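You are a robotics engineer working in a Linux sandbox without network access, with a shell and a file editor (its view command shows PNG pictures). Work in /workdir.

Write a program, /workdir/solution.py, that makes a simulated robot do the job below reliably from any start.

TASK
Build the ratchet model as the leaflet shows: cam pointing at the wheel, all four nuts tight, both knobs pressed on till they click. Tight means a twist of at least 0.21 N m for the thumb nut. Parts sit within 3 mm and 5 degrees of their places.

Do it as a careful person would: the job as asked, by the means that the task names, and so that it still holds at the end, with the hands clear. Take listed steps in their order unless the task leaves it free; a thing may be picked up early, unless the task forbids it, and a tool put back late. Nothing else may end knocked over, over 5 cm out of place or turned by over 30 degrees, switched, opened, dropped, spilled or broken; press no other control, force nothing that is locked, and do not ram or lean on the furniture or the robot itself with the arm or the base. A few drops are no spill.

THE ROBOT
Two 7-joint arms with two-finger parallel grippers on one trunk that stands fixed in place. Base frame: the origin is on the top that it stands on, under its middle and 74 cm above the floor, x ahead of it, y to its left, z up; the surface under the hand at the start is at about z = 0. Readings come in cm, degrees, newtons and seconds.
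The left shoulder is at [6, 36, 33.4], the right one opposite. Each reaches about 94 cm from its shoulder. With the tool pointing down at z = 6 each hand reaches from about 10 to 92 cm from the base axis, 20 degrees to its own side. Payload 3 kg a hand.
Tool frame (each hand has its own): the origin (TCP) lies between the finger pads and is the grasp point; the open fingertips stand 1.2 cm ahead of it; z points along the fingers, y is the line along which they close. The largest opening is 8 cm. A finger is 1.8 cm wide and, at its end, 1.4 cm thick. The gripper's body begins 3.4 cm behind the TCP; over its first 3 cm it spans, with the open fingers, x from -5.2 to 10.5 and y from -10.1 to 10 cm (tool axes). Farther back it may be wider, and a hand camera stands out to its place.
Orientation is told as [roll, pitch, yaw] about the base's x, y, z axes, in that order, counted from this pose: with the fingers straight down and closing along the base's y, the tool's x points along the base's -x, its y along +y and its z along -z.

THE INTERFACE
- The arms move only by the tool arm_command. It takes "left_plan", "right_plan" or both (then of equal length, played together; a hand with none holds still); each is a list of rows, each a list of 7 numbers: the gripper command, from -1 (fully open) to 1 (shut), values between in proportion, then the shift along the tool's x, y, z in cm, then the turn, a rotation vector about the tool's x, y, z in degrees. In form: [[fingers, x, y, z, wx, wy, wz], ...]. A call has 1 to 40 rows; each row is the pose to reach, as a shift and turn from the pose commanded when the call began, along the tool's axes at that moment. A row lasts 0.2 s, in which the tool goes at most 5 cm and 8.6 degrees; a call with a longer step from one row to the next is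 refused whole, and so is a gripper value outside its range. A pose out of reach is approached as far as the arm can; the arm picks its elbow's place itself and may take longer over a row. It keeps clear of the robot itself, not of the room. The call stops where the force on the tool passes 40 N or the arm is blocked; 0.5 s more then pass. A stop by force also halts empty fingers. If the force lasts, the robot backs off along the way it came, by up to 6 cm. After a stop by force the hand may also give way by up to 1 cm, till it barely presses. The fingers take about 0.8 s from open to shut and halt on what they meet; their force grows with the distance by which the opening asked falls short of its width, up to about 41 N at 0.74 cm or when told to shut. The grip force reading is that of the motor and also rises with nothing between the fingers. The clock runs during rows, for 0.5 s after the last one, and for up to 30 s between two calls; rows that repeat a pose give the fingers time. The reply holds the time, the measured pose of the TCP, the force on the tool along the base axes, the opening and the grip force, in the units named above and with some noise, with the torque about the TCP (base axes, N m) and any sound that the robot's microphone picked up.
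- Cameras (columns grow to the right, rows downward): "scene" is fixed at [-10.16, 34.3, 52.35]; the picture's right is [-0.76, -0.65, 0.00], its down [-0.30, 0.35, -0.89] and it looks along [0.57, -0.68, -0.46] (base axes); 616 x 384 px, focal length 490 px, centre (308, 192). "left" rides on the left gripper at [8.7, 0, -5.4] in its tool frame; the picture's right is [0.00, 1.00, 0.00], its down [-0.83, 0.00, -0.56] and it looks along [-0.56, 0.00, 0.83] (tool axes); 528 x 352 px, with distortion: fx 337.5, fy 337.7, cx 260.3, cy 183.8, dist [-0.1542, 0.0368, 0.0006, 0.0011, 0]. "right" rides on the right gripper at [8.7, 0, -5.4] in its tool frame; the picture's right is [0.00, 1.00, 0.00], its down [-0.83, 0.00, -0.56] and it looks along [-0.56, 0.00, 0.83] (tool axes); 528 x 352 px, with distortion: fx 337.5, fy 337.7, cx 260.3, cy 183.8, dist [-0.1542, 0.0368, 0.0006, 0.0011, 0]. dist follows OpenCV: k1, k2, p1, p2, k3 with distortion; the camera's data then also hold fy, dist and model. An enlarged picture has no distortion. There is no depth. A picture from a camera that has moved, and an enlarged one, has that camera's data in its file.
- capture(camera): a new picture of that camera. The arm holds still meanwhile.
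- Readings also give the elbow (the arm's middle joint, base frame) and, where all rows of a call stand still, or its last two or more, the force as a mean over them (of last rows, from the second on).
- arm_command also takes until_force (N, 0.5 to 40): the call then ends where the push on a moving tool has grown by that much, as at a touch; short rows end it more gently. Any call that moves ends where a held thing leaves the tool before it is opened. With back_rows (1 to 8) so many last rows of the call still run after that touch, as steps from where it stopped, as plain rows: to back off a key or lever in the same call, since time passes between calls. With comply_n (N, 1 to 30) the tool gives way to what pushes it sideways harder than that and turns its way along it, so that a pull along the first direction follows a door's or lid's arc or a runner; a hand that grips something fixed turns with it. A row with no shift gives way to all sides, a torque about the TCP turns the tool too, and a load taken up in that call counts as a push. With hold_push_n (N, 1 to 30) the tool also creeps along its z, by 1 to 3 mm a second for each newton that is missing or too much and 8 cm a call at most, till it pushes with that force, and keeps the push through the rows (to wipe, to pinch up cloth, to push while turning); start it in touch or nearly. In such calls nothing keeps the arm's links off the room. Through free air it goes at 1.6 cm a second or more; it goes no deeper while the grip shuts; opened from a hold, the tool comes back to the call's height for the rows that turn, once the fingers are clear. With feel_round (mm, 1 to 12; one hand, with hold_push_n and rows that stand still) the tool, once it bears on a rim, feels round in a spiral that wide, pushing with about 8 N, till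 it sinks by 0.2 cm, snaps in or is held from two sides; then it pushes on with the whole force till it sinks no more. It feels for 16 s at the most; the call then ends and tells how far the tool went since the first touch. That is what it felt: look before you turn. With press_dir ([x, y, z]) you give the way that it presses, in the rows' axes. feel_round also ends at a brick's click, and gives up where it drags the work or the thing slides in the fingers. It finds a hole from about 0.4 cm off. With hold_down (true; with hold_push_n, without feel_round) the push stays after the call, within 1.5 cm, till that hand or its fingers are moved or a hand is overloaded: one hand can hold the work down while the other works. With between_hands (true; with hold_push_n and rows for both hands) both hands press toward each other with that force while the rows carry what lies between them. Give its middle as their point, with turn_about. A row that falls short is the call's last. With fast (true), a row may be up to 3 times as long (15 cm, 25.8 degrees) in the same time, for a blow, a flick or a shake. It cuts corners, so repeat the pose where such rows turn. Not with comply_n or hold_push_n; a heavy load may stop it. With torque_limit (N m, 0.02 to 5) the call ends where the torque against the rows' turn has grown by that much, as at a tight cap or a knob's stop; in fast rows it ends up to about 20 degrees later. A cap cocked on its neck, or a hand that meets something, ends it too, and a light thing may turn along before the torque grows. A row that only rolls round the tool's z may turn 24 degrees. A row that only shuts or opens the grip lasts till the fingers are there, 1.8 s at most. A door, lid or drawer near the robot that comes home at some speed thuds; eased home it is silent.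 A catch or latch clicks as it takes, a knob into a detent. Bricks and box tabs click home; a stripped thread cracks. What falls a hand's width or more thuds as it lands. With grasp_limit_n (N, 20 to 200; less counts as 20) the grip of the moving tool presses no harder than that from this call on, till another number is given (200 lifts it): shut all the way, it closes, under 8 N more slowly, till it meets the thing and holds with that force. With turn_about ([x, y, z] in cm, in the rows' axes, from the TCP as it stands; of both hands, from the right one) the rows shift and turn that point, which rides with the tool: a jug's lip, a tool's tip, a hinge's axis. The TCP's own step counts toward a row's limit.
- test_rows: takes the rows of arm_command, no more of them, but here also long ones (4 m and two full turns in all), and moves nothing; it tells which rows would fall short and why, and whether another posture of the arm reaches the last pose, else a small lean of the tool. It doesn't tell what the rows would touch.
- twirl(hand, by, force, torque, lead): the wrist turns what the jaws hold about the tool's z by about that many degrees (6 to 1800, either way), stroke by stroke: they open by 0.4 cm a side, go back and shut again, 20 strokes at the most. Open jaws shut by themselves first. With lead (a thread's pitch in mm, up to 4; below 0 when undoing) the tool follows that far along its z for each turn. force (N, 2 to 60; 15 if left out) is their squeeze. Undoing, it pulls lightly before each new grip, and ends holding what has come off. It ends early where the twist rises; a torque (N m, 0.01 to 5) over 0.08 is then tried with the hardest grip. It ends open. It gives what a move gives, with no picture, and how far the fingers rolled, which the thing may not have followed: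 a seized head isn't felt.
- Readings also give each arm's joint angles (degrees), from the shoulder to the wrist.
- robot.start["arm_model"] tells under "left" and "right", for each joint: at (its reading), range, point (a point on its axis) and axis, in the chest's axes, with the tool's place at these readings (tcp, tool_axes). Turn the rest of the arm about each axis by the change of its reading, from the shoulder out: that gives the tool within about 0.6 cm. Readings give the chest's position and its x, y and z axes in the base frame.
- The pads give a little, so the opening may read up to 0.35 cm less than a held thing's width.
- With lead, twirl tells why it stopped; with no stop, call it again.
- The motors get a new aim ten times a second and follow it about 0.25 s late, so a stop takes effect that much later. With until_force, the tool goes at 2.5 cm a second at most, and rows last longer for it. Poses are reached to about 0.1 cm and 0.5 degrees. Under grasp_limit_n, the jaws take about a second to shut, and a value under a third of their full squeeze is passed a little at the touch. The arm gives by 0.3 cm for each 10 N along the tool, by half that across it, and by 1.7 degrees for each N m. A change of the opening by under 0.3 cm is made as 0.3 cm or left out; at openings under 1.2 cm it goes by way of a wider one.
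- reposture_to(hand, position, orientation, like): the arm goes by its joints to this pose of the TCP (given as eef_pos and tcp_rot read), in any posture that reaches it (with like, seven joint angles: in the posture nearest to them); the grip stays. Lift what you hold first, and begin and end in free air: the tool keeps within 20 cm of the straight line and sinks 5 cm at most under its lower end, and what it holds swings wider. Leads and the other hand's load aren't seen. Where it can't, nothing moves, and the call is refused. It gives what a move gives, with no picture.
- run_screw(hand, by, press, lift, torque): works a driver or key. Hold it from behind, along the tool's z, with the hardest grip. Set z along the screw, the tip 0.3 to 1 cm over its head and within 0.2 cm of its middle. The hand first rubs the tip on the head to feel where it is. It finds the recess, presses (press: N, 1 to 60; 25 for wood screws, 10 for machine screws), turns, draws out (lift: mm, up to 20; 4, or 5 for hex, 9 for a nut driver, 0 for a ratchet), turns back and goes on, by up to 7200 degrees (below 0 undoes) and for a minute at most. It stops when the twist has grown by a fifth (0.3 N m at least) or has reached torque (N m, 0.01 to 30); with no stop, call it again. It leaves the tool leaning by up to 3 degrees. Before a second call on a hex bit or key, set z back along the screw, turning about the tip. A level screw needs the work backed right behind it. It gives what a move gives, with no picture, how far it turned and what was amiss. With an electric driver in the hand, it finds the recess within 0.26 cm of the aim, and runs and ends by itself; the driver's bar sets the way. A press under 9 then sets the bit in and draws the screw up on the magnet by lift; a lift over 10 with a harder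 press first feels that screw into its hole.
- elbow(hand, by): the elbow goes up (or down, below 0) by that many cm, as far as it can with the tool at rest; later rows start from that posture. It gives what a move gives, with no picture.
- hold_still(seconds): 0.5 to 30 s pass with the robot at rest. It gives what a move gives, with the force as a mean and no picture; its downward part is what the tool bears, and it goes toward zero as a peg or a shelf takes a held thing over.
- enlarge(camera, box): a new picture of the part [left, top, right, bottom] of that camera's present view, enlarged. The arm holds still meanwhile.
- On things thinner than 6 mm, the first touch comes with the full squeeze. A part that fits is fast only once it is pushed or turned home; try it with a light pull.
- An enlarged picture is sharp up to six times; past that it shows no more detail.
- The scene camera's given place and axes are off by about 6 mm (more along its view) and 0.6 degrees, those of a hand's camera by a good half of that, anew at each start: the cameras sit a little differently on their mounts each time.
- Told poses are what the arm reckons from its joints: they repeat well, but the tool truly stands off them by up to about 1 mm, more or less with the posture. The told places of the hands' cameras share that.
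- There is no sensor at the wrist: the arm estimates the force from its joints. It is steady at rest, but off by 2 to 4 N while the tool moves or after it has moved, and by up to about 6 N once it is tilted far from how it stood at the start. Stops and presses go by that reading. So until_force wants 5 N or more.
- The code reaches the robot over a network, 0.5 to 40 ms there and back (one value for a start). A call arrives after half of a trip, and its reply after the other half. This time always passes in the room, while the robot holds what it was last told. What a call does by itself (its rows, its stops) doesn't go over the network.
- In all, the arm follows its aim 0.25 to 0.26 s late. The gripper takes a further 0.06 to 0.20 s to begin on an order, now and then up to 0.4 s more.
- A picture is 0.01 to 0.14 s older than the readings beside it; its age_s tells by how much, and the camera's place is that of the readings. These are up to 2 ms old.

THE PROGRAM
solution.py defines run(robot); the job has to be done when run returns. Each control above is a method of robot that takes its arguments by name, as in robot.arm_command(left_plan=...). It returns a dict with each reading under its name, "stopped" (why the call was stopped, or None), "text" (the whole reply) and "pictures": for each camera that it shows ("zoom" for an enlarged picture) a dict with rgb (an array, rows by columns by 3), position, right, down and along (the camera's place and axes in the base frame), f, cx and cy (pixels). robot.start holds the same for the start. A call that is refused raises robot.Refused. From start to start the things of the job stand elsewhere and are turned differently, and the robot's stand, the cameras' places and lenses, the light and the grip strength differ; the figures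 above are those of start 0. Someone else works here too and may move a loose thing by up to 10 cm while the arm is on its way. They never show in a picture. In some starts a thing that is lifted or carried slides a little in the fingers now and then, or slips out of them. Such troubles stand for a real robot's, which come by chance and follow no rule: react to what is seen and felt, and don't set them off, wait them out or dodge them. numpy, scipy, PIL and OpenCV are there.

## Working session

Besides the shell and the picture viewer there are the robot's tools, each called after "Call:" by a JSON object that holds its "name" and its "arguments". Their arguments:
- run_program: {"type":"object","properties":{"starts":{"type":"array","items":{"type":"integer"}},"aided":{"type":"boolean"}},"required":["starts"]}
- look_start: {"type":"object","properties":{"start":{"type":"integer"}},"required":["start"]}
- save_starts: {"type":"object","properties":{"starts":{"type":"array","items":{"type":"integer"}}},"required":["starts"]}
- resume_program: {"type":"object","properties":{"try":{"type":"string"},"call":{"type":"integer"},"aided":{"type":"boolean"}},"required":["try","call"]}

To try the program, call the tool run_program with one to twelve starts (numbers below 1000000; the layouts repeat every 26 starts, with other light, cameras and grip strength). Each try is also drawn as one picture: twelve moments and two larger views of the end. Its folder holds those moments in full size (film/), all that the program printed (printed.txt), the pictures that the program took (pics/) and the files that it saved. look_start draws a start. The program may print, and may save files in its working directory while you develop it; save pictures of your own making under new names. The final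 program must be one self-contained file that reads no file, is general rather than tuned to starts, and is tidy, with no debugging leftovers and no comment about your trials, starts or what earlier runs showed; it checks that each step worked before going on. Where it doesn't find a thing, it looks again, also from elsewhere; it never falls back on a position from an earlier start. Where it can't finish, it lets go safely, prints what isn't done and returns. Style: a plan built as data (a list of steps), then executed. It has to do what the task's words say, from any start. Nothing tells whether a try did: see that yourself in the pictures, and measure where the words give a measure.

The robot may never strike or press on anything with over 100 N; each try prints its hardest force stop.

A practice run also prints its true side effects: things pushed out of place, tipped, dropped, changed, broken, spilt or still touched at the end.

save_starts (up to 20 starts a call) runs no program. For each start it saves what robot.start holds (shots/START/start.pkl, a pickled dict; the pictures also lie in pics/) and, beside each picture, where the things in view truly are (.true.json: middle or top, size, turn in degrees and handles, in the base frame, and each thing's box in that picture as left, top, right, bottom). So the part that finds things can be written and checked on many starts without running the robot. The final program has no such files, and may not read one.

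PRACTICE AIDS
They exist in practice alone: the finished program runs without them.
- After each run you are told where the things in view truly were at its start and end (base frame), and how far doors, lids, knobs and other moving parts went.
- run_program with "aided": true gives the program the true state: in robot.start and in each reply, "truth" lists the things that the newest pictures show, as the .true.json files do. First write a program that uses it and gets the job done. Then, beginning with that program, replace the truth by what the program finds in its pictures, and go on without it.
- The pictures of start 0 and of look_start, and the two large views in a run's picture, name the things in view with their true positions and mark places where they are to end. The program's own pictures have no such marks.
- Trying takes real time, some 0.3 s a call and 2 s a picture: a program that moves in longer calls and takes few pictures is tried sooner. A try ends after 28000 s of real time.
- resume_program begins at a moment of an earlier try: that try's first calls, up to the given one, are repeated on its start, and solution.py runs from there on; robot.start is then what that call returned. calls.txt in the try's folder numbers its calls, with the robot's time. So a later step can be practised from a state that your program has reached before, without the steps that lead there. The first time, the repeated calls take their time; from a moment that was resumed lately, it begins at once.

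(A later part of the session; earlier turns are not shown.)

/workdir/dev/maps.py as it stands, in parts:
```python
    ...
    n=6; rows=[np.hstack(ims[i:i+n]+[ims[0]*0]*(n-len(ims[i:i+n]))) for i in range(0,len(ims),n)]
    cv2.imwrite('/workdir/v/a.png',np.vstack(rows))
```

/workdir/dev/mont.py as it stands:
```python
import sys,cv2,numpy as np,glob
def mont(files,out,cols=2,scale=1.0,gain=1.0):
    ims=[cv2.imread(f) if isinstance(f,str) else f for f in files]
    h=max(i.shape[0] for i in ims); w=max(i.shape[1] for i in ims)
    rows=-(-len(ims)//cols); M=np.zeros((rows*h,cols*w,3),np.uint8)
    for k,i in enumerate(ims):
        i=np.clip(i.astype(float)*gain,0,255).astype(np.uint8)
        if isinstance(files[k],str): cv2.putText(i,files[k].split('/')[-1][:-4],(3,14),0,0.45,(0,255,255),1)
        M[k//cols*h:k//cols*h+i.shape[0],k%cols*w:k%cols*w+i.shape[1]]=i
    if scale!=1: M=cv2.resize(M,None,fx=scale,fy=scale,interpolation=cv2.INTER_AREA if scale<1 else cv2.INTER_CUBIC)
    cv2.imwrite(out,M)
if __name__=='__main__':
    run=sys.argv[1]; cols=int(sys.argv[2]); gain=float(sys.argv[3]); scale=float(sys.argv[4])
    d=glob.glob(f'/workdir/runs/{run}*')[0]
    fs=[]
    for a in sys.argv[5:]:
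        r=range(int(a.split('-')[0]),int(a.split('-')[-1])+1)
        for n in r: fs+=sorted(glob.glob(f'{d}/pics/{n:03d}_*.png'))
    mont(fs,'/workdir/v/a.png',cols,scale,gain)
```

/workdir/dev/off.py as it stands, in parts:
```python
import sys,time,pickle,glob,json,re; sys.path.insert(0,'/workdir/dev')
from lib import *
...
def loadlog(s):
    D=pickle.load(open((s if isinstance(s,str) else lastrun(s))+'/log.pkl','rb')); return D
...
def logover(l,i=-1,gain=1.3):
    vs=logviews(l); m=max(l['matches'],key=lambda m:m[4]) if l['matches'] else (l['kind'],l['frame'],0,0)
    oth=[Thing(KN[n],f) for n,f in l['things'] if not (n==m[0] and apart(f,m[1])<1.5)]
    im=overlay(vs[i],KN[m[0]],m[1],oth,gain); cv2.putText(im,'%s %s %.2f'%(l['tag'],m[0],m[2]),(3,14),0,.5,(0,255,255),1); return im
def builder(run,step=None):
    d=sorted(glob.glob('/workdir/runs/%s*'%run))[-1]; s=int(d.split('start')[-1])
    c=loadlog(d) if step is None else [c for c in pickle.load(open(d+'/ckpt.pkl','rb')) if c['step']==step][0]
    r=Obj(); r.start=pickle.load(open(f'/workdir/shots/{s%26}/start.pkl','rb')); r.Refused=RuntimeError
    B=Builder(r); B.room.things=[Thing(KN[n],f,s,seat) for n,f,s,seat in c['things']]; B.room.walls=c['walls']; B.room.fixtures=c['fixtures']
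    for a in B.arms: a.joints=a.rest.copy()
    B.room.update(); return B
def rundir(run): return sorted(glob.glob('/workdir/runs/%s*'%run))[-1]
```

```bash
cd /workdir/dev && export OMP_NUM_THREADS=1 OPENBLAS_NUM_THREADS=1 && sed -i "s#def rundir(run): return .*#def rundir(run): return '/workdir/runs/'+run if os.path.isdir('/workdir/runs/'+run) else sorted(glob.glob('/workdir/runs/%s*'%run))[-1]#; s#^import sys,time#import os,sys,time#; s#d=sorted(glob.glob('/workdir/runs/%s\*'%run))\[-1\]; s=int#d=rundir(run); s=int#" off.py && cat > lg.py <<'E'
# lg.py RUN:index[:view] ... : montage of logged views
from off import *
ims=[]
for a in sys.argv[1:]:
    r,i,*v=a.split(':'); r=r.replace('.','_start'); ims.append(cv2.resize(logover(loadlog(rundir(r))['log'][int(i)],int(v[0]) if v else -1),(450,300),interpolation=cv2.INTER_AREA))
c=min(3,len(ims)) if len(ims)!=4 else 2
while len(ims)%c: ims.append(ims[0]*0)
cv2.imwrite('/workdir/v/a.png',np.vstack([np.hstack(ims[i:i+c]) for i in range(0,len(ims),c)]))
E
python3 lg.py 053.5:51 053.2:94 053.6:116 053.22:185 053.4:157 053.10:71; grep -n "calibrate\|findbase\|base base\|turned" ../runs/053_start6/dbg.txt | cut -c1-140 | head -12; grep -B8 "157 grasp" ../runs/053_start4/dbg.txt | cut -c1-140 | head -8
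```

```text
36:  69    45 calibrate base [ 30.81 -32.08   0.58 -89.18] d [-0.07 -0.04 -0.    0.08] 1.00/0.98 T [30.6, -32.1, 3.7] -89.0 t0
38:  75    46 base base [ 30.66 -32.01   0.62 -89.15] d [-0.15  0.07  0.04  0.03] 1.00/0.64 T [30.6, -32.1, 3.7] -89.0 t0
41:  96    47 findbase base [ 33.76 -29.69   0.49 -93.75] d [ 0.59 -0.17  0.49  1.11] 1.00/0.31 T [33.3, -29.7, 3.7] -94.0 t0
42:  96    base turned 1.0 more than thought
61: 160    62 base base [ 33.39 -29.69   0.61 -93.66] d [-0.37 -0.    0.12  0.09] 1.00/0.69 T [33.3, -29.7, 3.7] -94.0 t0
63: 163    64 base base [ 33.37 -29.69   0.61 -93.7 ] d [-0.02  0.01  0.   -0.04] 0.93/0.79 T [33.3, -29.7, 3.7] -94.0 t0
65: 172    65 base base [ 33.38 -29.69   0.58 -93.65] d [ 0.01 -0.   -0.03  0.05] 1.00/0.91 T [33.3, -29.7, 3.7] -94.0 t0
74: 200    70 base base [ 33.35 -29.69   0.61 -93.71] d [-0.02  0.    0.03 -0.05] 1.00/0.50 T [33.3, -29.7, 3.7] -94.0 t0
76: 203    72 base base [ 33.37 -29.68   0.61 -93.7 ] d [ 0.02  0.   -0.    0.01] 0.79/0.83 T [33.3, -29.7, 3.7] -94.0 t0
78: 211    73 base base [ 33.37 -29.69   0.61 -93.68] d [-0.   -0.    0.01  0.02] 1.00/1.00 T [33.3, -29.7, 3.7] -94.0 t0
87: 245    78 base base [ 33.36 -29.76   0.61 -93.7 ] d [-0.01 -0.07 -0.01 -0.02] 1.00/0.71 T [33.3, -29.7, 3.7] -94.0 t0
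89: 248    80 base base [ 33.36 -29.74   0.61 -93.69] d [-0.    0.01  0.    0.01] 0.99/0.76 T [33.3, -29.7, 3.7] -94.0 t0
 721    stroke 55/305 togo -134 z 7.42 [-1.2  1.1  4.4] 0.38
 741    twists 0.252 [ 0.49  0.41  0.4   0.21 -0.11  0.1   0.24  0.27  0.26  0.17  0.17  0.32  0.42  0.37  0.23  0.26  0.16  0.2   0.17  0.3
 744    154 base base [ 34.5  -51.46  -0.04 -96.39] d [ 0.03 -0.03  0.01  0.09] 0.99/0.67 T [34.5, -51.4, 3.7] -96.0 t0
 744    155 placed thumb nut [ 39.46 -61.07   5.86 166.57] d [-0.   -0.    0.02  7.95] 0.82/1.00 T [39.5, -61.0, 6.6] 22.0 t0
 744    nut home [0.   0.   0.02]
 746 == step 18 put the thumb nut on stud 2
 746   take thumb nut right lean 0 lift 10.5 cost 9/25 
 751    156 hover thumb nut [ 38.27 -76.71  -0.   -15.37] d [  0.01  -0.01  -0.   -14.  ] 0.90/1.00 T [46.6, -70.8, 0.8] 132.0 t0
```

View /workdir/v/a.png

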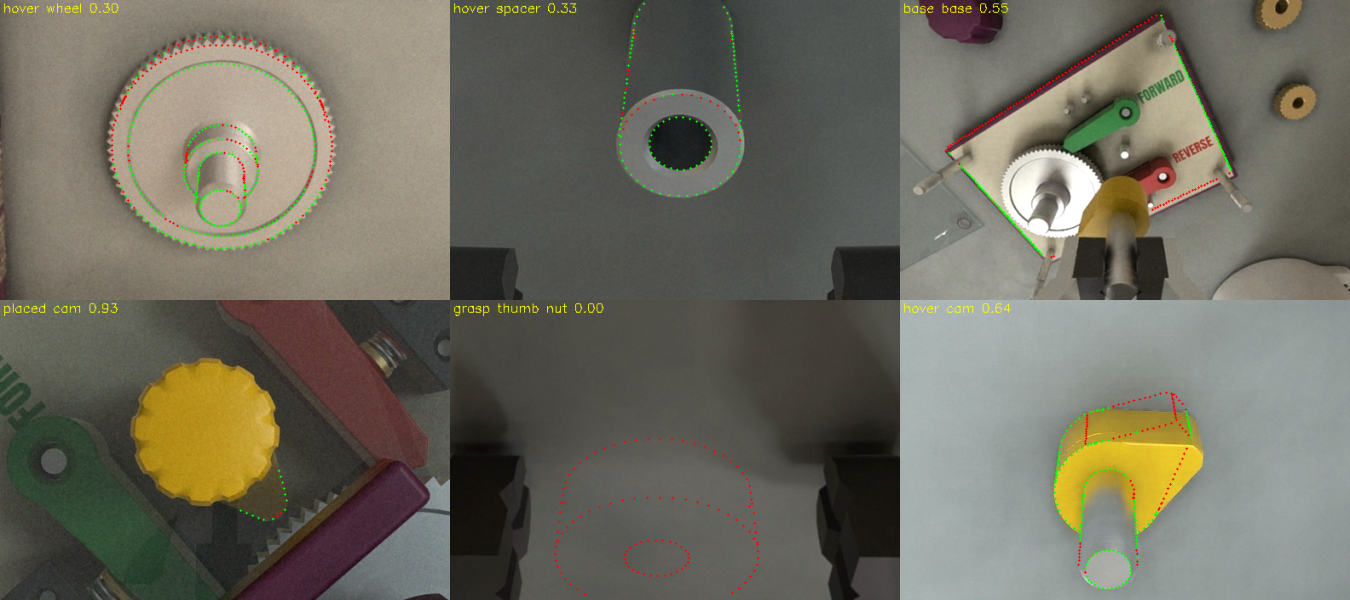

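```bash
cd /workdir; wc -l src/*; cat src/1_basics* src/2_parts* src/3_room*
```

```text
    98 src/1_basics.py
   142 src/2_parts.py
    74 src/3_room.py
   323 src/4_arm.py
   128 src/5_views.py
   233 src/6_fitting.py
   232 src/7_scene.py
   239 src/8_planner.py
   556 src/9_job.py
  2025 total
"""Build the ratchet model as its leaflet shows.

The hand cameras survey the table and measure every part against its drawing; the arms move on paths
checked against what was seen.  The job itself is the list PLAN near the end of the file.
Lengths are in cm, angles in degrees, forces in N; a pose is a 4 x 4 matrix in the base frame.
"""
import itertools
from contextlib import suppress
from dataclasses import dataclass
from functools import cache, cached_property

import cv2
import numpy as np
from scipy import ndimage
from scipy.spatial.transform import Rotation


class Trouble(Exception):
    """Something did not go as planned; the step may be tried again."""


class Refusal(Trouble):
    """The robot would not make a move."""


class Astray(Trouble):
    """A thing is not where it was thought to be."""

    def __init__(self, thing, words="is not where it was"):
        super().__init__(f"the {thing.kind.name} {words}")
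        self.thing = thing


class Slipped(Astray):
    def __init__(self, thing):
        super().__init__(thing, "slipped out of the fingers")


# ---------------------------------------------------------------- poses

def pose(place=(0, 0, 0), axes=np.eye(3)):
    result = np.eye(4)
    result[:3, :3], result[:3, 3] = axes, place
    return result


def turn(axis, degrees):
    return Rotation.from_euler(axis, degrees, degrees=True).as_matrix()


def upright(x, y, z=0.0, yaw=0.0):
    return pose((x, y, z), turn("z", yaw))


def screw(vector):
    """The pose made of a shift and a rotation vector."""
    return pose(vector[:3], Rotation.from_rotvec(vector[3:], degrees=True).as_matrix())


def unscrew(frame):
    return np.r_[frame[:3, 3], Rotation.from_matrix(frame[:3, :3]).as_rotvec(degrees=True)]


def raised(frame, height):
    return pose((0, 0, height)) @ frame


def carry(frame, points):
    return np.asarray(points) @ frame[:3, :3].T + frame[:3, 3]


def yaw_of(frame):
    return np.degrees(np.arctan2(frame[1, 0], frame[0, 0]))


def levelled(frame):
    return upright(*frame[:3, 3], yaw_of(frame))


def tilt_of(frame):
    return np.degrees(np.arccos(np.clip(frame[2, 2], -1, 1)))


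def wrapped(degrees):
    return (degrees + 180) % 360 - 180


def length(vectors):
    return np.linalg.norm(vectors, axis=-1)


def apart(a, b):
    """How far two poses lie from each other on the table."""
    return length(a[:2, 3] - b[:2, 3])


inverse = np.linalg.inv
FINGERS_DOWN = np.diag([-1.0, 1.0, -1.0])


# ---------------------------------------------------------------- the drawings of the parts

@dataclass(frozen=True, eq=False)
class Prism:
    """An upright convex prism.  With low == high it is a flat figure, such as the rim of a bore."""
    outline: np.ndarray
    low: float
    high: float
    radius: float = 0.0    # of a cylinder
    chamfer: float = 0.0   # round a cylinder's top
    shade: tuple = (0, 0, 0)    # how its red, green and blue differ from what is round it, if that is known
    drawn: bool = True     # whether its edges are looked for in pictures
    own: bool = True       # whether it has the part's own colour
    clear: bool = False

    def corners(self, levels=None):
        return np.array([(*xy, z) for z in levels or (self.low, self.high) for xy in self.outline])

    @cached_property
    def faces(self):
        """The outward normals of the faces and their distances from the origin."""
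        sides = np.roll(self.outline, -1, axis=0) - self.outline
        normals = np.c_[sides[:, 1], -sides[:, 0], 0 * sides[:, 0]] / length(sides)[:, None]
        limits = (normals[:, :2] * self.outline).sum(1)
        return np.vstack([normals, (0, 0, 1), (0, 0, -1)]), np.r_[limits, self.high, -self.low]


def disc(radius, low, high, x=0.0, y=0.0, **looks):
    angles = np.linspace(0, 2 * np.pi, 20, endpoint=False)
    return Prism(np.c_[x + radius * np.cos(angles), y + radius * np.sin(angles)], low, high, radius, **looks)


def brick(half_x, half_y, low, high, x=0.0, y=0.0, **looks):
    return Prism(np.array([(1, 1), (-1, 1), (-1, -1), (1, -1)]) * (half_x, half_y) + (x, y), low, high, **looks)


def plate(corners, low, high, **looks):
    return Prism(cv2.convexHull(np.float32(corners))[:, 0].astype(float), low, high, **looks)


DARKER, YELLOWER, GOLDEN = (-0.58, -0.58, -0.58), (0, 2.2, -2.0), (1.2, 0.6, -1.8)


def bore(radius, height, x=0.0, y=0.0):
    return disc(radius, height, height, x, y, shade=DARKER, own=False)


@dataclass(frozen=True, eq=False)
class Kind:
    """A kind of part, drawn upright with the origin under its main axis."""
    name: str
    colour: str
    prisms: tuple
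    width: float = 0.0      # between the fingers
    tips: float = 0.0       # height of the fingertips over the part's underside
    closing: tuple = ()     # yaws of the tool over the part, best first; none for a round part
    count: int = 1
    spine: tuple = (0,)     # places along its x axis at which it can be pinched
    level: float = 0.0      # height at which the part shows best from above
    sign: tuple = ()        # a colour and the points that have it: tells the part from itself turned round

    @cached_property
    def height(self):
        return max(prism.high for prism in self.prisms)

    @cached_property
    def middle(self):
        corners = np.vstack([prism.outline for prism in self.prisms if prism.own])
        return np.r_[(corners.min(0) + corners.max(0)) / 2, self.level]

    @cached_property
    def reach(self):
        """How far from its axis it has its own colour."""
        return max(length(prism.outline).max() for prism in self.prisms if prism.own)

    @cached_property
    def extent(self):
        return max(length(prism.outline).max() for prism in self.prisms)


FACE = 1.6
MAIN_POST, CAM_PIN = (-3.8, 0.0), (3.0, 0.0)
PAWL_PINS = [(4.8, 3.0), (4.8, -3.0)]
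BLOCK_PINS = [(x, y) for y in (5.2, -5.2) for x in (1.0, 2.6)]
STUDS = [(9.0, 6.0), (9.0, -6.0), (-9.0, -6.0), (-9.0, 6.0)]


def pawl(name, colour, side):
    lever = [(-0.6, 0.8), (-0.6, -0.8), (-5.0, 0.57), (-5.0, -0.57), (-5.38, 0.15 * side)]
    return Kind(name, colour, (disc(0.98, 0, 2.18), plate(lever, 0, 2.18), bore(0.44, 2.13)),
                width=2.0, tips=0.7, closing=(0, 180), level=1.2, spine=(0, -2.2, -4.2))


def post(radius, height, place):
    return disc(radius, FACE, FACE + height, *place, drawn=False, own=False)


BASE = Kind("base", "cream", (
    brick(10.5, 7.5, 0, FACE, drawn=False, own=False), brick(10.1, 7.1, FACE, FACE, shade=YELLOWER),
    post(0.6, 2.8, MAIN_POST), post(0.4, 1.5, CAM_PIN), *(post(0.4, 1.9, pin) for pin in PAWL_PINS),
    *(post(0.3, 1.5, pin) for pin in BLOCK_PINS), *(post(0.4, 5.7, stud) for stud in STUDS)),
    closing=(0,), level=FACE, sign=("green", [(x, y, FACE) for x in np.arange(6.2, 9.6, 0.1) for y in (2.7, 3, 3.3)]))
BUSH = Kind("bush", "bronze", (disc(1.3, 0.05, 0.95), bore(0.63, 0.88)), width=2.6, tips=0.3, level=0.7)
WHEEL = Kind("wheel", "steel", (
    disc(4.08, 0, 1.2), disc(1.3, 1.2, 2.5), disc(0.8, 2.5, 5.0, chamfer=0.15), disc(3.47, 1.2, 1.2, own=False)),
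    width=1.6, tips=3.0, level=1.2)
GREEN_PAWL, RED_PAWL = pawl("green pawl", "green", 1), pawl("red pawl", "red", -1)
CAM = Kind("cam", "yellow", (
    disc(1.29, 0, 2.14), plate([(-0.4, 1.24), (-0.4, -1.24), (-2.33, 0.27), (-2.33, -0.27)], 0, 2.14),
    disc(0.6, 2.14, 5.78, chamfer=0.14, own=False)), width=1.2, tips=3.2, closing=tuple(range(0, 360, 15)), level=1.2)
BLOCK = Kind("spring block", "black", (
    brick(1.48, 0.68, 0, 2.18), brick(0.45, 0.38, 0.65, 1.55, y=-1.07, drawn=False, own=False),
    bore(0.37, 2.18, x=0.8), bore(0.37, 2.18, x=-0.8)), width=3.0, tips=1.45, closing=(90, 270), count=2, level=1.2,
    spine=(0, 1, -1), sign=("bronze", [(x, y, 1.5) for x in (-0.2, 0, 0.2) for y in (-1.25, -1.35)]))
SPACER = Kind("spacer", "steel", (disc(0.88, 0, 3.76, chamfer=0.02), bore(0.44, 3.69)), width=1.8, tips=2.0, count=4, level=3.8)
COVER = Kind("cover", "purple", (
    brick(10.3, 7.3, 0, 0.3, drawn=False, own=False, clear=True), brick(0.5, 2.5, 0.3, 2.3),
    *(disc(radius, 0.3, 0.3, *place, own=False) for radius, place in
      [(1.06, MAIN_POST), (0.86, CAM_PIN)] + [(0.62, stud) for stud in STUDS])),
    width=1.0, tips=0.7, closing=(90, 270), level=1.3)
NUT = Kind("thumb nut", "bronze", (disc(1.39, 0.54, 1.46), disc(0.8, 0, 0.54, drawn=False), bore(0.44, 1.45)),
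           width=2.8, tips=0.35, count=4, level=1.0)
YELLOW_KNOB = Kind("yellow knob", "yellow", (disc(1.29, 0, 2.16, chamfer=0.1, shade=GOLDEN),), width=2.6, tips=0.6, level=1.1)
PURPLE_KNOB = Kind("purple knob", "purple", (disc(1.96, 0, 3.16, chamfer=0.06),), width=4.0, tips=1.2, level=1.6)
KINDS = (BASE, GREEN_PAWL, RED_PAWL, CAM, YELLOW_KNOB, PURPLE_KNOB, COVER, BUSH, NUT, WHEEL, BLOCK, SPACER)


@dataclass(eq=False)
class Thing:
    kind: Kind
    frame: np.ndarray
    support: float = 0.0       # how well it matched when it was found
    seat: np.ndarray = None    # once built in: its pose on the base

    def clearance(self, points):
        """How near to it the nearest of some points comes, counted up to 1 cm."""
        local = carry(inverse(self.frame), points)
        local = local[(length(local[:, :2]) < self.kind.extent + 1) & (local[:, 2] < self.kind.height + 1)]
        faces = (prism.faces for prism in self.kind.prisms if prism.high > prism.low and len(local))
        return min([1.0] + [(local @ normals.T - limits).max(1).min() for normals, limits in faces])


# ---------------------------------------------------------------- what the arms must keep clear of

CORNER, CELL, CELLS = np.array([-10.0, -100.0]), 0.25, (360, 600)    # the map of the table
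TALLEST = 28.0      # nothing on the table is taken to be higher
WALL_GAP = 1.5      # from the table's edge to the wall
RAIL_HEIGHT, RAIL_DEPTH = 21.0, 1.2    # from about this height on, a rail may stand out from the wall


def balls_along(start, end, radius, count):
    return [(*point, radius) for point in np.linspace(start, end, count)]


MAST = np.array([(0, 0, 1.2, 5.2)] + [(x, y, 9.8, 1.3) for x in (6, 4, 2, 0, -3, -6) for y in (-1.6, 1.6)]
                + balls_along((-0.4, -0.3, 5), (-16, 0, 79), 3.3, 26))


def cell_of(points):
    return (np.asarray(points)[..., :2] - CORNER) / CELL


def at_cells(grid, points):
    cells = np.clip(np.rint(cell_of(points)).astype(int), 0, np.array(CELLS) - 1)
    return grid[cells[..., 0], cells[..., 1]]


def grown(grid, by):
    size = 2 * int(round(by / CELL)) + 1
    return cv2.dilate(grid, cv2.getStructuringElement(cv2.MORPH_ELLIPSE, (size, size)))


def fill(image, pixels, value):
    """Paint the convex hull of some pixels."""
    return cv2.fillConvexPoly(image, cv2.convexHull(np.int32(np.clip(pixels, -9999, 9999) * 16)), value, shift=4)


def outline_mask(thing, prism):
    """The cells of the map over which one prism of a thing stands, and the height of its top."""
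    corners = carry(thing.frame, prism.corners())
    return fill(np.zeros(CELLS, np.uint8), cell_of(corners)[:, ::-1], 1), corners[:, 2].max()


class Room:
    """Walls, the fixed things on the table and the parts, as far as they have been seen."""

    def __init__(self):
        self.walls = []    # the table's edges along them: (unit normal towards the robot, offset)
        self.fixtures = np.full(CELLS, TALLEST, np.float32)
        self.things = []
        self.update()

    def heights(self, without=()):
        grid = self.fixtures.copy()
        for thing in self.things:
            for prism in thing.kind.prisms if thing not in without else ():
                if prism.high > prism.low:
                    mask, top = outline_mask(thing, prism)
                    grid = np.maximum(grid, mask * np.float32(top))
        return grid

    def update(self, without=()):
        """Work out, in cubes of 1 cm, how far every point is from what stands on the table."""
        coarse = grown(self.heights(without), 0.5)[::4, ::4]
        self.distances = ndimage.distance_transform_edt(np.arange(45) > coarse[..., None] + 0.4)

    def to_table(self, points):
        index = np.concatenate([points[..., :2] - CORNER, points[..., 2:]], -1)
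        inside = ndimage.map_coordinates(self.distances, np.moveaxis(index, -1, 0), order=1, mode="nearest")
        return inside + np.maximum(points[..., 2] - 44, 0) + np.minimum(points[..., 2], 0)

    def to_walls(self, points):
        edges = np.min([points[..., :2] @ normal - offset for normal, offset in self.walls], axis=0)
        return edges + WALL_GAP - RAIL_DEPTH * (points[..., 2] > RAIL_HEIGHT)
```

```bash
cd /workdir; cat src/4_arm* src/5_views*
```

```text
# ---------------------------------------------------------------- the arms

LINKS = [(0, 33.3, 0), (0, 0, -90), (0, 31.6, 90), (8.25, 0, 90), (-8.25, 38.4, -90), (0, 0, 90), (8.8, 0, 90)]
JOINT_LOW = np.array([-164.0, -99.0, -164.0, -174.0, -164.0, 1.0, -164.0])
JOINT_HIGH = np.array([164.0, 99.0, 164.0, -6.0, 164.0, 213.0, 164.0])
JOINT_WEIGHT = np.array([1.0, 1.0, 0.8, 0.8, 0.5, 0.5, 0.25])
HAND = 8
LINK_BALLS = {    # balls that cover each link, in its own frame
    0: [(0, 0, 3, 7.5), (-7, 3, 3, 7.5), (-7, -3, 3, 7.5), (0, 0, 10, 6.2), (-6, 0, 8, 7)],
    1: balls_along((0, 0, -17), (0, -3, -6), 6.0, 3),
    2: balls_along((0, 0, -7), (0, 0, 7), 6.2, 3) + balls_along((0, -7, 4), (0, -19, 0), 6.0, 3),
    3: balls_along((0, 0, -10), (4, 3, -4), 5.8, 3),
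    4: balls_along((0, 0, -6.5), (0, 0, 6.5), 5.9, 3) + balls_along((-4, 4, 3), (-8.25, 10, 0), 5.8, 2),
    5: balls_along((0, 0, -24), (0, 3, -19), 5.8, 2) + balls_along((0, 7, -15), (0, 9, -5), 3.6, 4)
    + balls_along((0, 8, 0), (0, 0, 0), 5.2, 3),
    6: balls_along((8.8, 3.5, 0), (8.8, -1, 0), 5.0, 2),
    7: [(0, 0, 7, 4.7), (4.5, 4.5, 8.3, 3)],
    HAND: balls_along((0, -7.5, -6.6), (0, 7.5, -6.6), 3.5, 6) + balls_along((0, -4.8, -0.5), (0, 4.8, -0.5), 1.8, 3)
    + [(8.7, 0, -6.2, 2.5), (5, 0, -8.5, 2), (-3.8, 0, -6.4, 2.2)]}
BALL_LINK = np.array([link for link, balls in LINK_BALLS.items() for _ in balls])
BALLS = np.array([ball for balls in LINK_BALLS.values() for ball in balls], float)
OPEN = 8.0
FINGERTIP = 1.2
TRAVEL_GAP = 2.5
BODY_GUARD = 2.0    # the robot keeps at least this much between a gripper's body and itself


def link_step(index, angle):
    offset, rise, twist = LINKS[index]
    ca, sa = round(np.cos(np.radians(twist))), round(np.sin(np.radians(twist)))
    c, s = np.cos(np.radians(angle)), np.sin(np.radians(angle))
    step = np.zeros(np.shape(angle) + (4, 4))
    step[..., 0, 0], step[..., 0, 1], step[..., 0, 3], step[..., 3, 3] = c, -s, offset, 1
    step[..., 1, 0], step[..., 1, 1], step[..., 1, 2], step[..., 1, 3] = s * ca, c * ca, -sa, -sa * rise
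    step[..., 2, 0], step[..., 2, 1], step[..., 2, 2], step[..., 2, 3] = s * sa, c * sa, ca, ca * rise
    return step


def hand_prisms(opening):
    """The fingers, the gripper's body and what is mounted on it, in the tool frame."""
    fingers = [brick(0.9, thick / 2, low, high, y=side * (opening + thick) / 2) for side in (1, -1)
               for thick, low, high in ((1.5, -0.6, FINGERTIP), (2.1, -2.0, -0.6), (2.7, -3.4, -2.0))]
    return fingers + [brick(2.2, 10.2, -10, -3.4), brick(1.3, 1.6, -8.1, -4.7, x=-3.9),
                      brick(1.8, 1.8, -8.0, -4.6, x=8.7)]


@cache
def hand_points(opening):
    """Points all over the faces of the hand that look towards the work."""
    points = []
    for prism in hand_prisms(opening):
        xs, ys = (np.linspace(a, b, int((b - a) / 0.55) + 2) for a, b in zip(prism.outline[2], prism.outline[0]))
        points += itertools.product(xs, ys, [prism.high])
        points += itertools.product(xs[[0, -1]], ys[::2], [prism.low, (prism.low + prism.high) / 2])
    return np.array(points)


class Chain:
    """The kinematics of one arm.  Joint angles are counted as the links' table counts them."""

    def __init__(self, side):
        right = side == "right"
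        self.signs = np.array([1, 1, 1, -1, 1, -1, 1] if right else [-1, 1, -1, -1, -1, -1, -1], float)
        self.zeros = np.array([0, 0, 0, 0, 0, 180, 45 if right else -45], float)
        self.foot = pose((6, -36 if right else 36, 0.1))
        self.flange = upright(0, 0, 20.7, 135 if right else -135)

    def frames(self, joints):
        frames = [np.broadcast_to(self.foot, joints.shape[:-1] + (4, 4))]
        for index in range(7):
            frames.append(frames[-1] @ link_step(index, joints[..., index]))
        return np.stack(frames + [frames[-1] @ self.flange], -3)

    def tool(self, joints):
        return self.frames(joints)[..., HAND, :, :]

    def balls(self, joints, links=BALL_LINK, balls=BALLS):
        frames = np.take(self.frames(joints), links, -3)
        return (frames[..., :3, :3] @ balls[:, :3, None])[..., 0] + frames[..., :3, 3]

    def postures(self, tool):
        """All postures that reach a pose, sampled along the last joint."""
        q7 = np.arange(-162, 163, 3.0)
        wrist = inverse(self.foot) @ tool @ inverse(self.flange) @ inverse(link_step(6, q7))
        sx, sy, sz = (inverse(wrist) @ [0, 0, LINKS[0][1], 1])[:, :3].T
        jog, upper, fore = LINKS[3][0], LINKS[2][1], LINKS[4][1]
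        a, b = np.hypot(jog, upper), np.hypot(jog, fore)
        with np.errstate(invalid="ignore"):
            q4 = (np.arccos((a * a + b * b - sx * sx - sy * sy - sz * sz) / (2 * a * b))
                  - np.pi - np.arctan(jog / upper) - np.arctan(jog / fore))
            across = jog - jog * np.cos(q4) - upper * np.sin(q4)
            spread = np.arccos((jog * np.sin(q4) - upper * np.cos(q4) - fore) / np.hypot(sx, sy))
        found = []
        for bend, flip in itertools.product((1, -1), repeat=2):
            q6 = np.arctan2(sx, sy) + bend * spread
            q5 = np.arctan2(sz / across, (np.cos(q6) * sx - np.sin(q6) * sy) / across)
            middle = np.degrees([q4, q5, q6])
            middle[2] = (middle[2] + 70) % 360 - 70
            forearm = link_step(3, middle[0]) @ link_step(4, middle[1]) @ link_step(5, middle[2])
            axes = flip * wrist[:, :3, :3] @ forearm[:, :3, :3].transpose(0, 2, 1)
            shoulder = np.degrees([np.arctan2(axes[:, 1, 2], axes[:, 0, 2]),
                                   flip * np.arccos(np.clip(flip * axes[:, 2, 2], -1, 1)),
                                   np.arctan2(axes[:, 2, 1], -axes[:, 2, 0])])
            found.append(np.vstack([shoulder, middle, q7]).T)
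        found = np.vstack(found)
        return found[joint_margin(found) >= 0]

    def follow(self, joints, shift):
        """From each of some postures: those on the way when the tool is shifted straight, and whether it gets there."""
        start, count, path = self.tool(joints), int(length(shift)) + 1, [joints]
        for share in np.minimum(np.arange(1, count + 2) / count, 1):
            frames = self.frames(path[-1])
            now, axes = frames[:, HAND], frames[:, 1:HAND, :3, 2]
            rates = np.concatenate([np.cross(axes, now[:, None, :3, 3] - frames[:, 1:HAND, :3, 3]), axes], -1)
            twist = Rotation.from_matrix(start[:, :3, :3] @ np.swapaxes(now[:, :3, :3], 1, 2)).as_rotvec()
            error = np.c_[start[:, :3, 3] + share * np.asarray(shift) - now[:, :3, 3], twist]
            change = rates @ np.linalg.solve(np.swapaxes(rates, 1, 2) @ rates + 1e-6 * np.eye(6), error[..., None])
            path.append(path[-1] + np.degrees(change[..., 0]))
        path = np.array(path)
        steps = np.abs(np.diff(path, axis=0)).max(-1)
        return path, (steps.max(0) < 8) & (steps[-1] < 1) & (joint_margin(path).min(0) > 1.5)


def joint_margin(joints):
    return np.minimum(joints - JOINT_LOW, JOINT_HIGH - joints).min(-1)


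def ball_gaps(centres, radii, others, other_radii):
    """The least gap between two sets of balls, for each posture."""
    squares = ((centres ** 2).sum(-1)[..., None] + (others ** 2).sum(-1)[..., None, :]
               - 2 * centres @ np.swapaxes(others, -1, -2))
    return (np.sqrt(np.maximum(squares, 0)) - radii[:, None] - other_radii).min((-1, -2))


class Arm:
    """One arm: where it stands, where it may go, and its moves."""

    def __init__(self, robot, side, room):
        self.robot, self.side, self.room, self.chain = robot, side, room, Chain(side)
        self.rest = np.array([0, -45, 0, -95, 0, 60, 45.0] if side == "right" else [75, -25, 0, -110, 0, 85, 0.0])
        self.other = None
        self.load, self.grip = None, None    # the thing in the fingers and its pose in the tool frame
        self.fingers = -1.0
        self.failed = []    # tool poses at which something went wrong
        self.random = np.random.default_rng(0)
        self.read(robot.start)

    def read(self, reply):
        def reading(name):
            return np.array(reply[f"{self.side}_{name}"], float)
        self.tool = pose(reading("eef_pos"), turn("xyz", reading("tcp_rot")) @ FINGERS_DOWN)
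        self.joints = reading("joint angles") * self.chain.signs + self.chain.zeros
        self.width, self.force, self.twist = float(reading("grip_width")), reading("ft_force"), reading("torque")[2]
        if self.load:
            self.load.frame = self.tool @ self.grip
        return reply

    def gap(self, joints, working=False, other=None):
        """The least room round the arm in each posture.  At work, the hand may come near the table."""
        if not joints.size:
            return np.zeros(0)
        links, balls = BALL_LINK, BALLS
        if self.load and not working:
            extra = np.array([(*carry(self.grip, (*xy, prism.low + 0.5)), 1.0) for prism in self.load.kind.prisms
                              for xy in prism.outline[::len(prism.outline) // 4]])
            links, balls = np.r_[links, [HAND] * len(extra)], np.vstack([balls, extra])
        centres, radii = self.chain.balls(joints, links, balls), balls[:, 3]
        height_on_link = np.where(links == 2, -balls[:, 1], 0)
        moving = (links > 2) | (height_on_link > 10)
        exposed = moving & ((links < HAND) | (not working))
        outer = (links > 5) | ((links == 5) & (balls[:, 2] > -10))
        body = (links == HAND) & (balls[:, 2] < -4)
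        other_balls = self.other.chain.balls(self.other.joints if other is None else other)

        def between(these, those):
            return ball_gaps(centres[..., these, :], radii[these], centres[..., those, :], radii[those])
        return np.min([
            (self.room.to_table(centres[..., exposed, :]) - radii[exposed]).min(-1),
            (self.room.to_walls(centres[..., exposed, :]) - radii[exposed]).min(-1),
            ball_gaps(centres[..., exposed, :], radii[exposed], MAST[:, :3], MAST[:, 3]),
            ball_gaps(centres[..., moving, :], radii[moving], other_balls, BALLS[:, 3]) - 3.6,
            between(outer, links < 3) - 1.0, between(body, links < 3) - BODY_GUARD,
            between(links == HAND, (links > 2) & (links < 6)) + 1.5], axis=0)

    def awkwardness(self, joints, gaps):
        """Low for postures that are plain, roomy, away from the joints' ends and near the present one."""
        return (0.05 * np.abs(joints - self.joints) @ JOINT_WEIGHT + 0.1 * np.abs(joints[..., 2])
                + 0.05 * np.abs(joints[..., 4]) + 2 * np.maximum(10 - joint_margin(joints), 0)
                + np.maximum(joints[..., 3] + 45, 0) + 8 * np.maximum(4 - gaps, 0))

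    def rises(self, joints, lift):
        """From each of some postures at work: the posture so much higher, and how awkward that is (inf: no way)."""
        hovers, costs = joints.copy(), np.full(len(joints), np.inf)
        roomy = np.flatnonzero(self.gap(joints, working=True, other=self.other.rest) > 0.5)
        if len(roomy):
            path, possible = self.chain.follow(joints[roomy], (0, 0, lift))
            path, roomy = path[::-3, possible], roomy[possible]
        if len(roomy):
            gaps = self.gap(np.vstack([path, joints[None, roomy]]), working=True, other=self.other.rest).min(0)
            hovers[roomy], swing = path[0], np.abs(path[0] - joints[roomy]).max(1)
            costs[roomy] = np.where(gaps > 0.3, self.awkwardness(joints[roomy], gaps) + swing / lift, np.inf)
        return hovers, costs

    def route(self, goal):
        """A free path of straight legs in joint space: direct, or by two trees grown towards each other."""
        ends = np.array([self.joints, goal])
        end_gaps = self.gap(ends) - 0.3

        def span(a, b):
            return length((a - b) * JOINT_WEIGHT)

        def free(a, b):
            steps = np.linspace(a, b, int(span(a, b) / 2) + 2)
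            needed = np.minimum(TRAVEL_GAP, (end_gaps + 0.05 * span(steps[:, None], ends)).min(1))
            return (self.gap(steps) >= needed).all()

        if free(*ends):
            return [goal]
        trees = [[[ends[0]]], [[ends[1]]]]    # each tree is the list of its paths from the root
        for attempt in range(1500):
            tree, other = trees[attempt % 2], trees[1 - attempt % 2]
            share = self.random.random()
            aim = share * ends[0] + (1 - share) * ends[1] + self.random.normal(0, 20 + attempt / 10, 7)
            aim = np.clip(aim, JOINT_LOW + 5, JOINT_HIGH - 5)
            near = min(tree, key=lambda path: span(path[-1], aim))
            aim = near[-1] + (aim - near[-1]) * min(1, self.random.uniform(10, 60) / span(aim, near[-1]))
            if not free(near[-1], aim):
                continue
            tree.append(near + [aim])
            facing = min(other, key=lambda path: span(path[-1], aim))
            if free(aim, facing[-1]):
                path = (tree[-1] + facing[::-1])[::-1 if attempt % 2 else 1]
                legs = [0]
                while legs[-1] < len(path) - 1:
                    legs.append(next((k for k in range(len(path) - 1, legs[-1] + 1, -1)
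                                      if free(path[legs[-1]], path[k])), legs[-1] + 1))
                return [path[k] for k in legs[1:]]
        raise Trouble("no free path")

    def swing(self, start, end):
        """Follow a leg, in pieces that the arm accepts and on which the tool stays near a straight line."""
        tools = self.chain.tool(np.linspace(start, end, 9))
        places = tools[:, :3, 3]
        if (length(places - np.linspace(places[0], places[-1], 9)).max() < 12
                and places[:, 2].min() > places[[0, -1], 2].min() - 3):
            angles = Rotation.from_matrix(tools[-1, :3, :3] @ FINGERS_DOWN).as_euler("xyz", degrees=True)
            try:
                reply = self.call("reposture_to", hand=self.side, position=places[-1].tolist(), orientation=angles.tolist(),
                                  like=((end - self.chain.zeros) * self.chain.signs).tolist())
            except Refusal:
                if np.abs(end - start).max() < 10:
                    raise
            else:
                if reply["stopped"]:
                    raise Trouble(f"the {self.side} arm was stopped on its way")
                return
        self.swing(start, (start + end) / 2)
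        self.swing((start + end) / 2, end)

    def travel(self, goal, tolerance=1):
        """Go through free air to a posture."""
        if np.abs(goal - self.joints).max() > tolerance:
            for start, end in itertools.pairwise([self.joints] + self.route(goal)):
                self.swing(start, end)

    def go(self, tools):
        """Go through free air to whichever of some tool poses suits the arm best."""
        joints = np.vstack([self.chain.postures(tool) for tool in tools])
        gaps = self.gap(joints)
        joints, gaps = joints[gaps > TRAVEL_GAP], gaps[gaps > TRAVEL_GAP]
        trouble = Trouble("out of reach")
        for best in np.argsort(self.awkwardness(joints, gaps))[:60:20]:
            try:
                self.travel(joints[best])
                return self.settle()
            except Trouble as refusal:
                trouble = refusal
        raise trouble

    def call(self, control, **arguments):
        try:
            reply = self.other.read(self.read(getattr(self.robot, control)(**arguments)))
        except self.robot.Refused as refusal:
            raise Refusal(f"{control} was refused: {refusal}") from refusal
        if self.load and (self.width < 0.3 or "left the tool" in reply["text"]):
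            thing, self.load = self.load, None
            raise Slipped(thing)
        return reply

    def play(self, steps, **guards):
        """Send rows of shifts and turns in the tool's axes, with the fingers as they are."""
        reply = self.call("arm_command", **{f"{self.side}_plan": [[self.fingers, *map(float, step)] for step in steps]}, **guards)
        if "out of reach" in reply["text"]:
            raise Trouble(f"the {self.side} hand fell short")
        return reply

    def move(self, goal, step=2.5, **guards):
        """Take the tool straight to a pose, at so many cm a row."""
        way = unscrew(inverse(self.tool) @ goal)
        count = int(np.clip(max(length(way[:3]) / step, length(way[3:]) / 7) + 1, 1, 39))
        return self.play([way * min(row / count, 1) for row in range(1, count + 2)], **guards)

    def shift(self, by, **options):
        return self.move(pose(by) @ self.tool, **options)

    def roll(self, degrees, advance=0.0, **guards):
        """Turn the tool about its own axis, and shift it along that axis."""
        count = int(abs(degrees) / 23) + 1
        return self.play(np.linspace(0, (0, 0, advance, 0, 0, degrees), count + 1)[1:], **guards)

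    def spin(self, degrees):
        """Turn the last joint alone."""
        joints = self.joints + np.eye(7)[6] * degrees
        self.swing(self.joints, joints)

    def set_fingers(self, opening):
        self.fingers = float(1 - 2 * np.clip(opening / OPEN, 0, 1))
        return self.play(np.zeros((2, 6)))

    def settle(self):
        return self.call("hold_still", seconds=0.5)


# ---------------------------------------------------------------- the hand cameras

LENS = pose((8.66, 0, -5.35), np.array([[0, 1, 0], [-0.8268, 0, -0.5625], [-0.5625, 0, 0.8268]]).T)

TINTS = {    # hue (degrees) and saturation of the parts' colours, with the table taken as grey
    "cream": (-15, 55, 0.075, 0.26), "bronze": (-3, 38, 0.24, 0.85), "yellow": (10, 48, 0.85, 9),
    "green": (60, 140, 0.2, 9), "red": (-42, -8, 0.55, 9), "purple": (-105, -46, 0.22, 9)}


class View:
    """An undistorted picture and the place it was taken from."""

    def __init__(self, picture, camera):
        arm = camera.arm
        self.camera, self.tool, self.opening = camera, arm.tool, arm.width
        self.joints, self.other_joints = arm.joints, arm.other.joints
        self.rgb = np.asarray(picture["rgb"])
        self.size = np.array(self.rgb.shape[1::-1])
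        self.focal, self.middle = picture["f"], np.array([picture["cx"], picture["cy"]]) - 0.5

    @property
    def frame(self):
        return self.tool @ LENS @ screw(self.camera.mount)

    def project(self, points, frame=None):
        local = carry(inverse(self.frame if frame is None else frame), points)
        return local[..., :2] / np.maximum(local[..., 2:], 0.1) * self.focal + self.middle

    def on_level(self, pixels, height):
        frame, pixels = self.frame, np.asarray(pixels, float)
        rays = np.concatenate([(pixels - self.middle) / self.focal, np.ones_like(pixels[..., :1])], -1) @ frame[:3, :3].T
        return frame[:3, 3] + rays * (height - frame[2, 3]) / rays[..., 2:]

    def aimed_at(self):
        """Where the camera's axis meets the table."""
        return self.on_level(self.middle, 0)

    def holds(self, pixels, border=0):
        return ((pixels >= border) & (pixels <= self.size - 1 - border)).all(-1)

    @cached_property
    def smooth(self):
        return cv2.GaussianBlur(self.rgb.astype(np.float32), (0, 0), 1.0)

    @cached_property
    def tones(self):
        """Brightness and two colour differences, all as logarithms."""
        return np.log(self.smooth + 4) @ np.float32([[0.333, 0.707, -0.408], [0.333, 0, 0.816], [0.333, -0.707, -0.408]])

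    def evidence(self, colour):
        """How much each pixel speaks for a part of that colour."""
        if colour in ("steel", "black"):
            return self.tones[..., 0] * (1 if colour == "steel" else -1)
        warm, green = np.moveaxis(self.tones[..., 1:] - self.camera.tint, -1, 0)
        hue, saturation = np.degrees(np.arctan2(green, warm)), np.hypot(warm, green)
        first, last, least, most = TINTS[colour]
        return np.float32((hue > first) & (hue < last) & (saturation > least) & (saturation < most))

    @cached_property
    def unblocked(self):
        """1 where the robot itself is not in the picture."""
        mask, frame, arm = np.ones(self.size[::-1], np.float32), self.frame, self.camera.arm
        for prism in hand_prisms(self.opening)[:6]:
            fill(mask, self.project(carry(self.tool, prism.corners() * (1.1, 1, 1))), 0)
        centres = np.vstack([MAST[:, :3], arm.other.chain.balls(self.other_joints),
                             arm.chain.balls(self.joints)[BALL_LINK < 5]])
        radii = np.r_[MAST[:, 3], BALLS[:, 3], BALLS[BALL_LINK < 5, 3]]
        rim = disc(1, 0, 0).corners([0])
        for centre, radius in zip(centres, radii):
            if carry(inverse(frame), centre)[2] > radius:
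                facing = Rotation.align_vectors([centre - frame[:3, 3]], [(0, 0, 1)])[0].as_matrix()
                fill(mask, self.project(carry(pose(centre, facing), rim * radius)), 0)
        return mask


def flatten(views, image_of, points):
    """What the views show at a grid of points: the values, and where there are any."""
    total, count = 0, 0
    for view in views:
        across, down = np.float32(np.moveaxis(view.project(points), -1, 0))
        seen = cv2.remap(view.unblocked, across, down, cv2.INTER_NEAREST)
        values = cv2.remap(image_of(view), across, down, cv2.INTER_LINEAR, borderMode=cv2.BORDER_REPLICATE)
        total, count = total + (values.T * seen.T).T, count + seen
    return (total.T / np.maximum(count, 1).T).T, count > 0


def grid(corner, cell, cells, level):
    x, y = np.meshgrid(*(start + cell * np.arange(count) for start, count in zip(corner, cells)), indexing="ij")
    return np.stack([x, y, np.full_like(x, level)], -1)


class Camera:
    """The camera on one hand, with the error of its mounting as far as it has been measured."""

    def __init__(self, arm):
        self.arm, self.mount, self.calibrated, self.tint = arm, np.zeros(6), False, None
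        self.data = arm.robot.start["pictures"][arm.side]
        self.size = np.array(self.data["rgb"].shape[1::-1])

    def cut(self, box):
        reply = self.arm.robot.enlarge(camera=self.arm.side, box=[int(edge) for edge in box])
        return View(reply["pictures"]["zoom"], self)

    def wide(self):
        return self.cut([0, 0, *self.size])

    def quarters(self):
        half = self.size * 0.52
        return [self.cut(np.r_[corner, corner + half]) for corner in itertools.product(*zip((0, 0), self.size - half))]

    def close(self, point, radius):
        """An enlargement that shows a ball of that radius round a point."""
        local = carry(inverse(self.arm.tool @ LENS @ screw(self.mount)), point)
        ray, depth = local[:2] / max(local[2], 1), max(local[2], 1)
        k1, k2 = self.data.get("dist", [0, 0])[:2]
        spread = min(ray @ ray, 1)
        middle = (self.data["cx"], self.data["cy"]) + self.data["f"] * ray * (1 + k1 * spread + k2 * spread ** 2)
        half = self.size * np.clip(self.data["f"] * radius / depth / self.size[1], 1 / 12, 1 / 2)
        middle = np.clip(middle, half, self.size - half)
        return self.cut(np.r_[middle - half, middle + half])

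    def aim(self, eye, target):
        """Take the camera to a place from which it looks at a point."""
        along = np.subtract(target, eye) / length(np.subtract(target, eye))
        level = Rotation.align_vectors([along], [(0, 0, -1)])[0].as_matrix() @ FINGERS_DOWN
        self.arm.go([pose(eye, level @ turn("z", roll)) @ inverse(LENS) for roll in range(0, 360, 15)])
```

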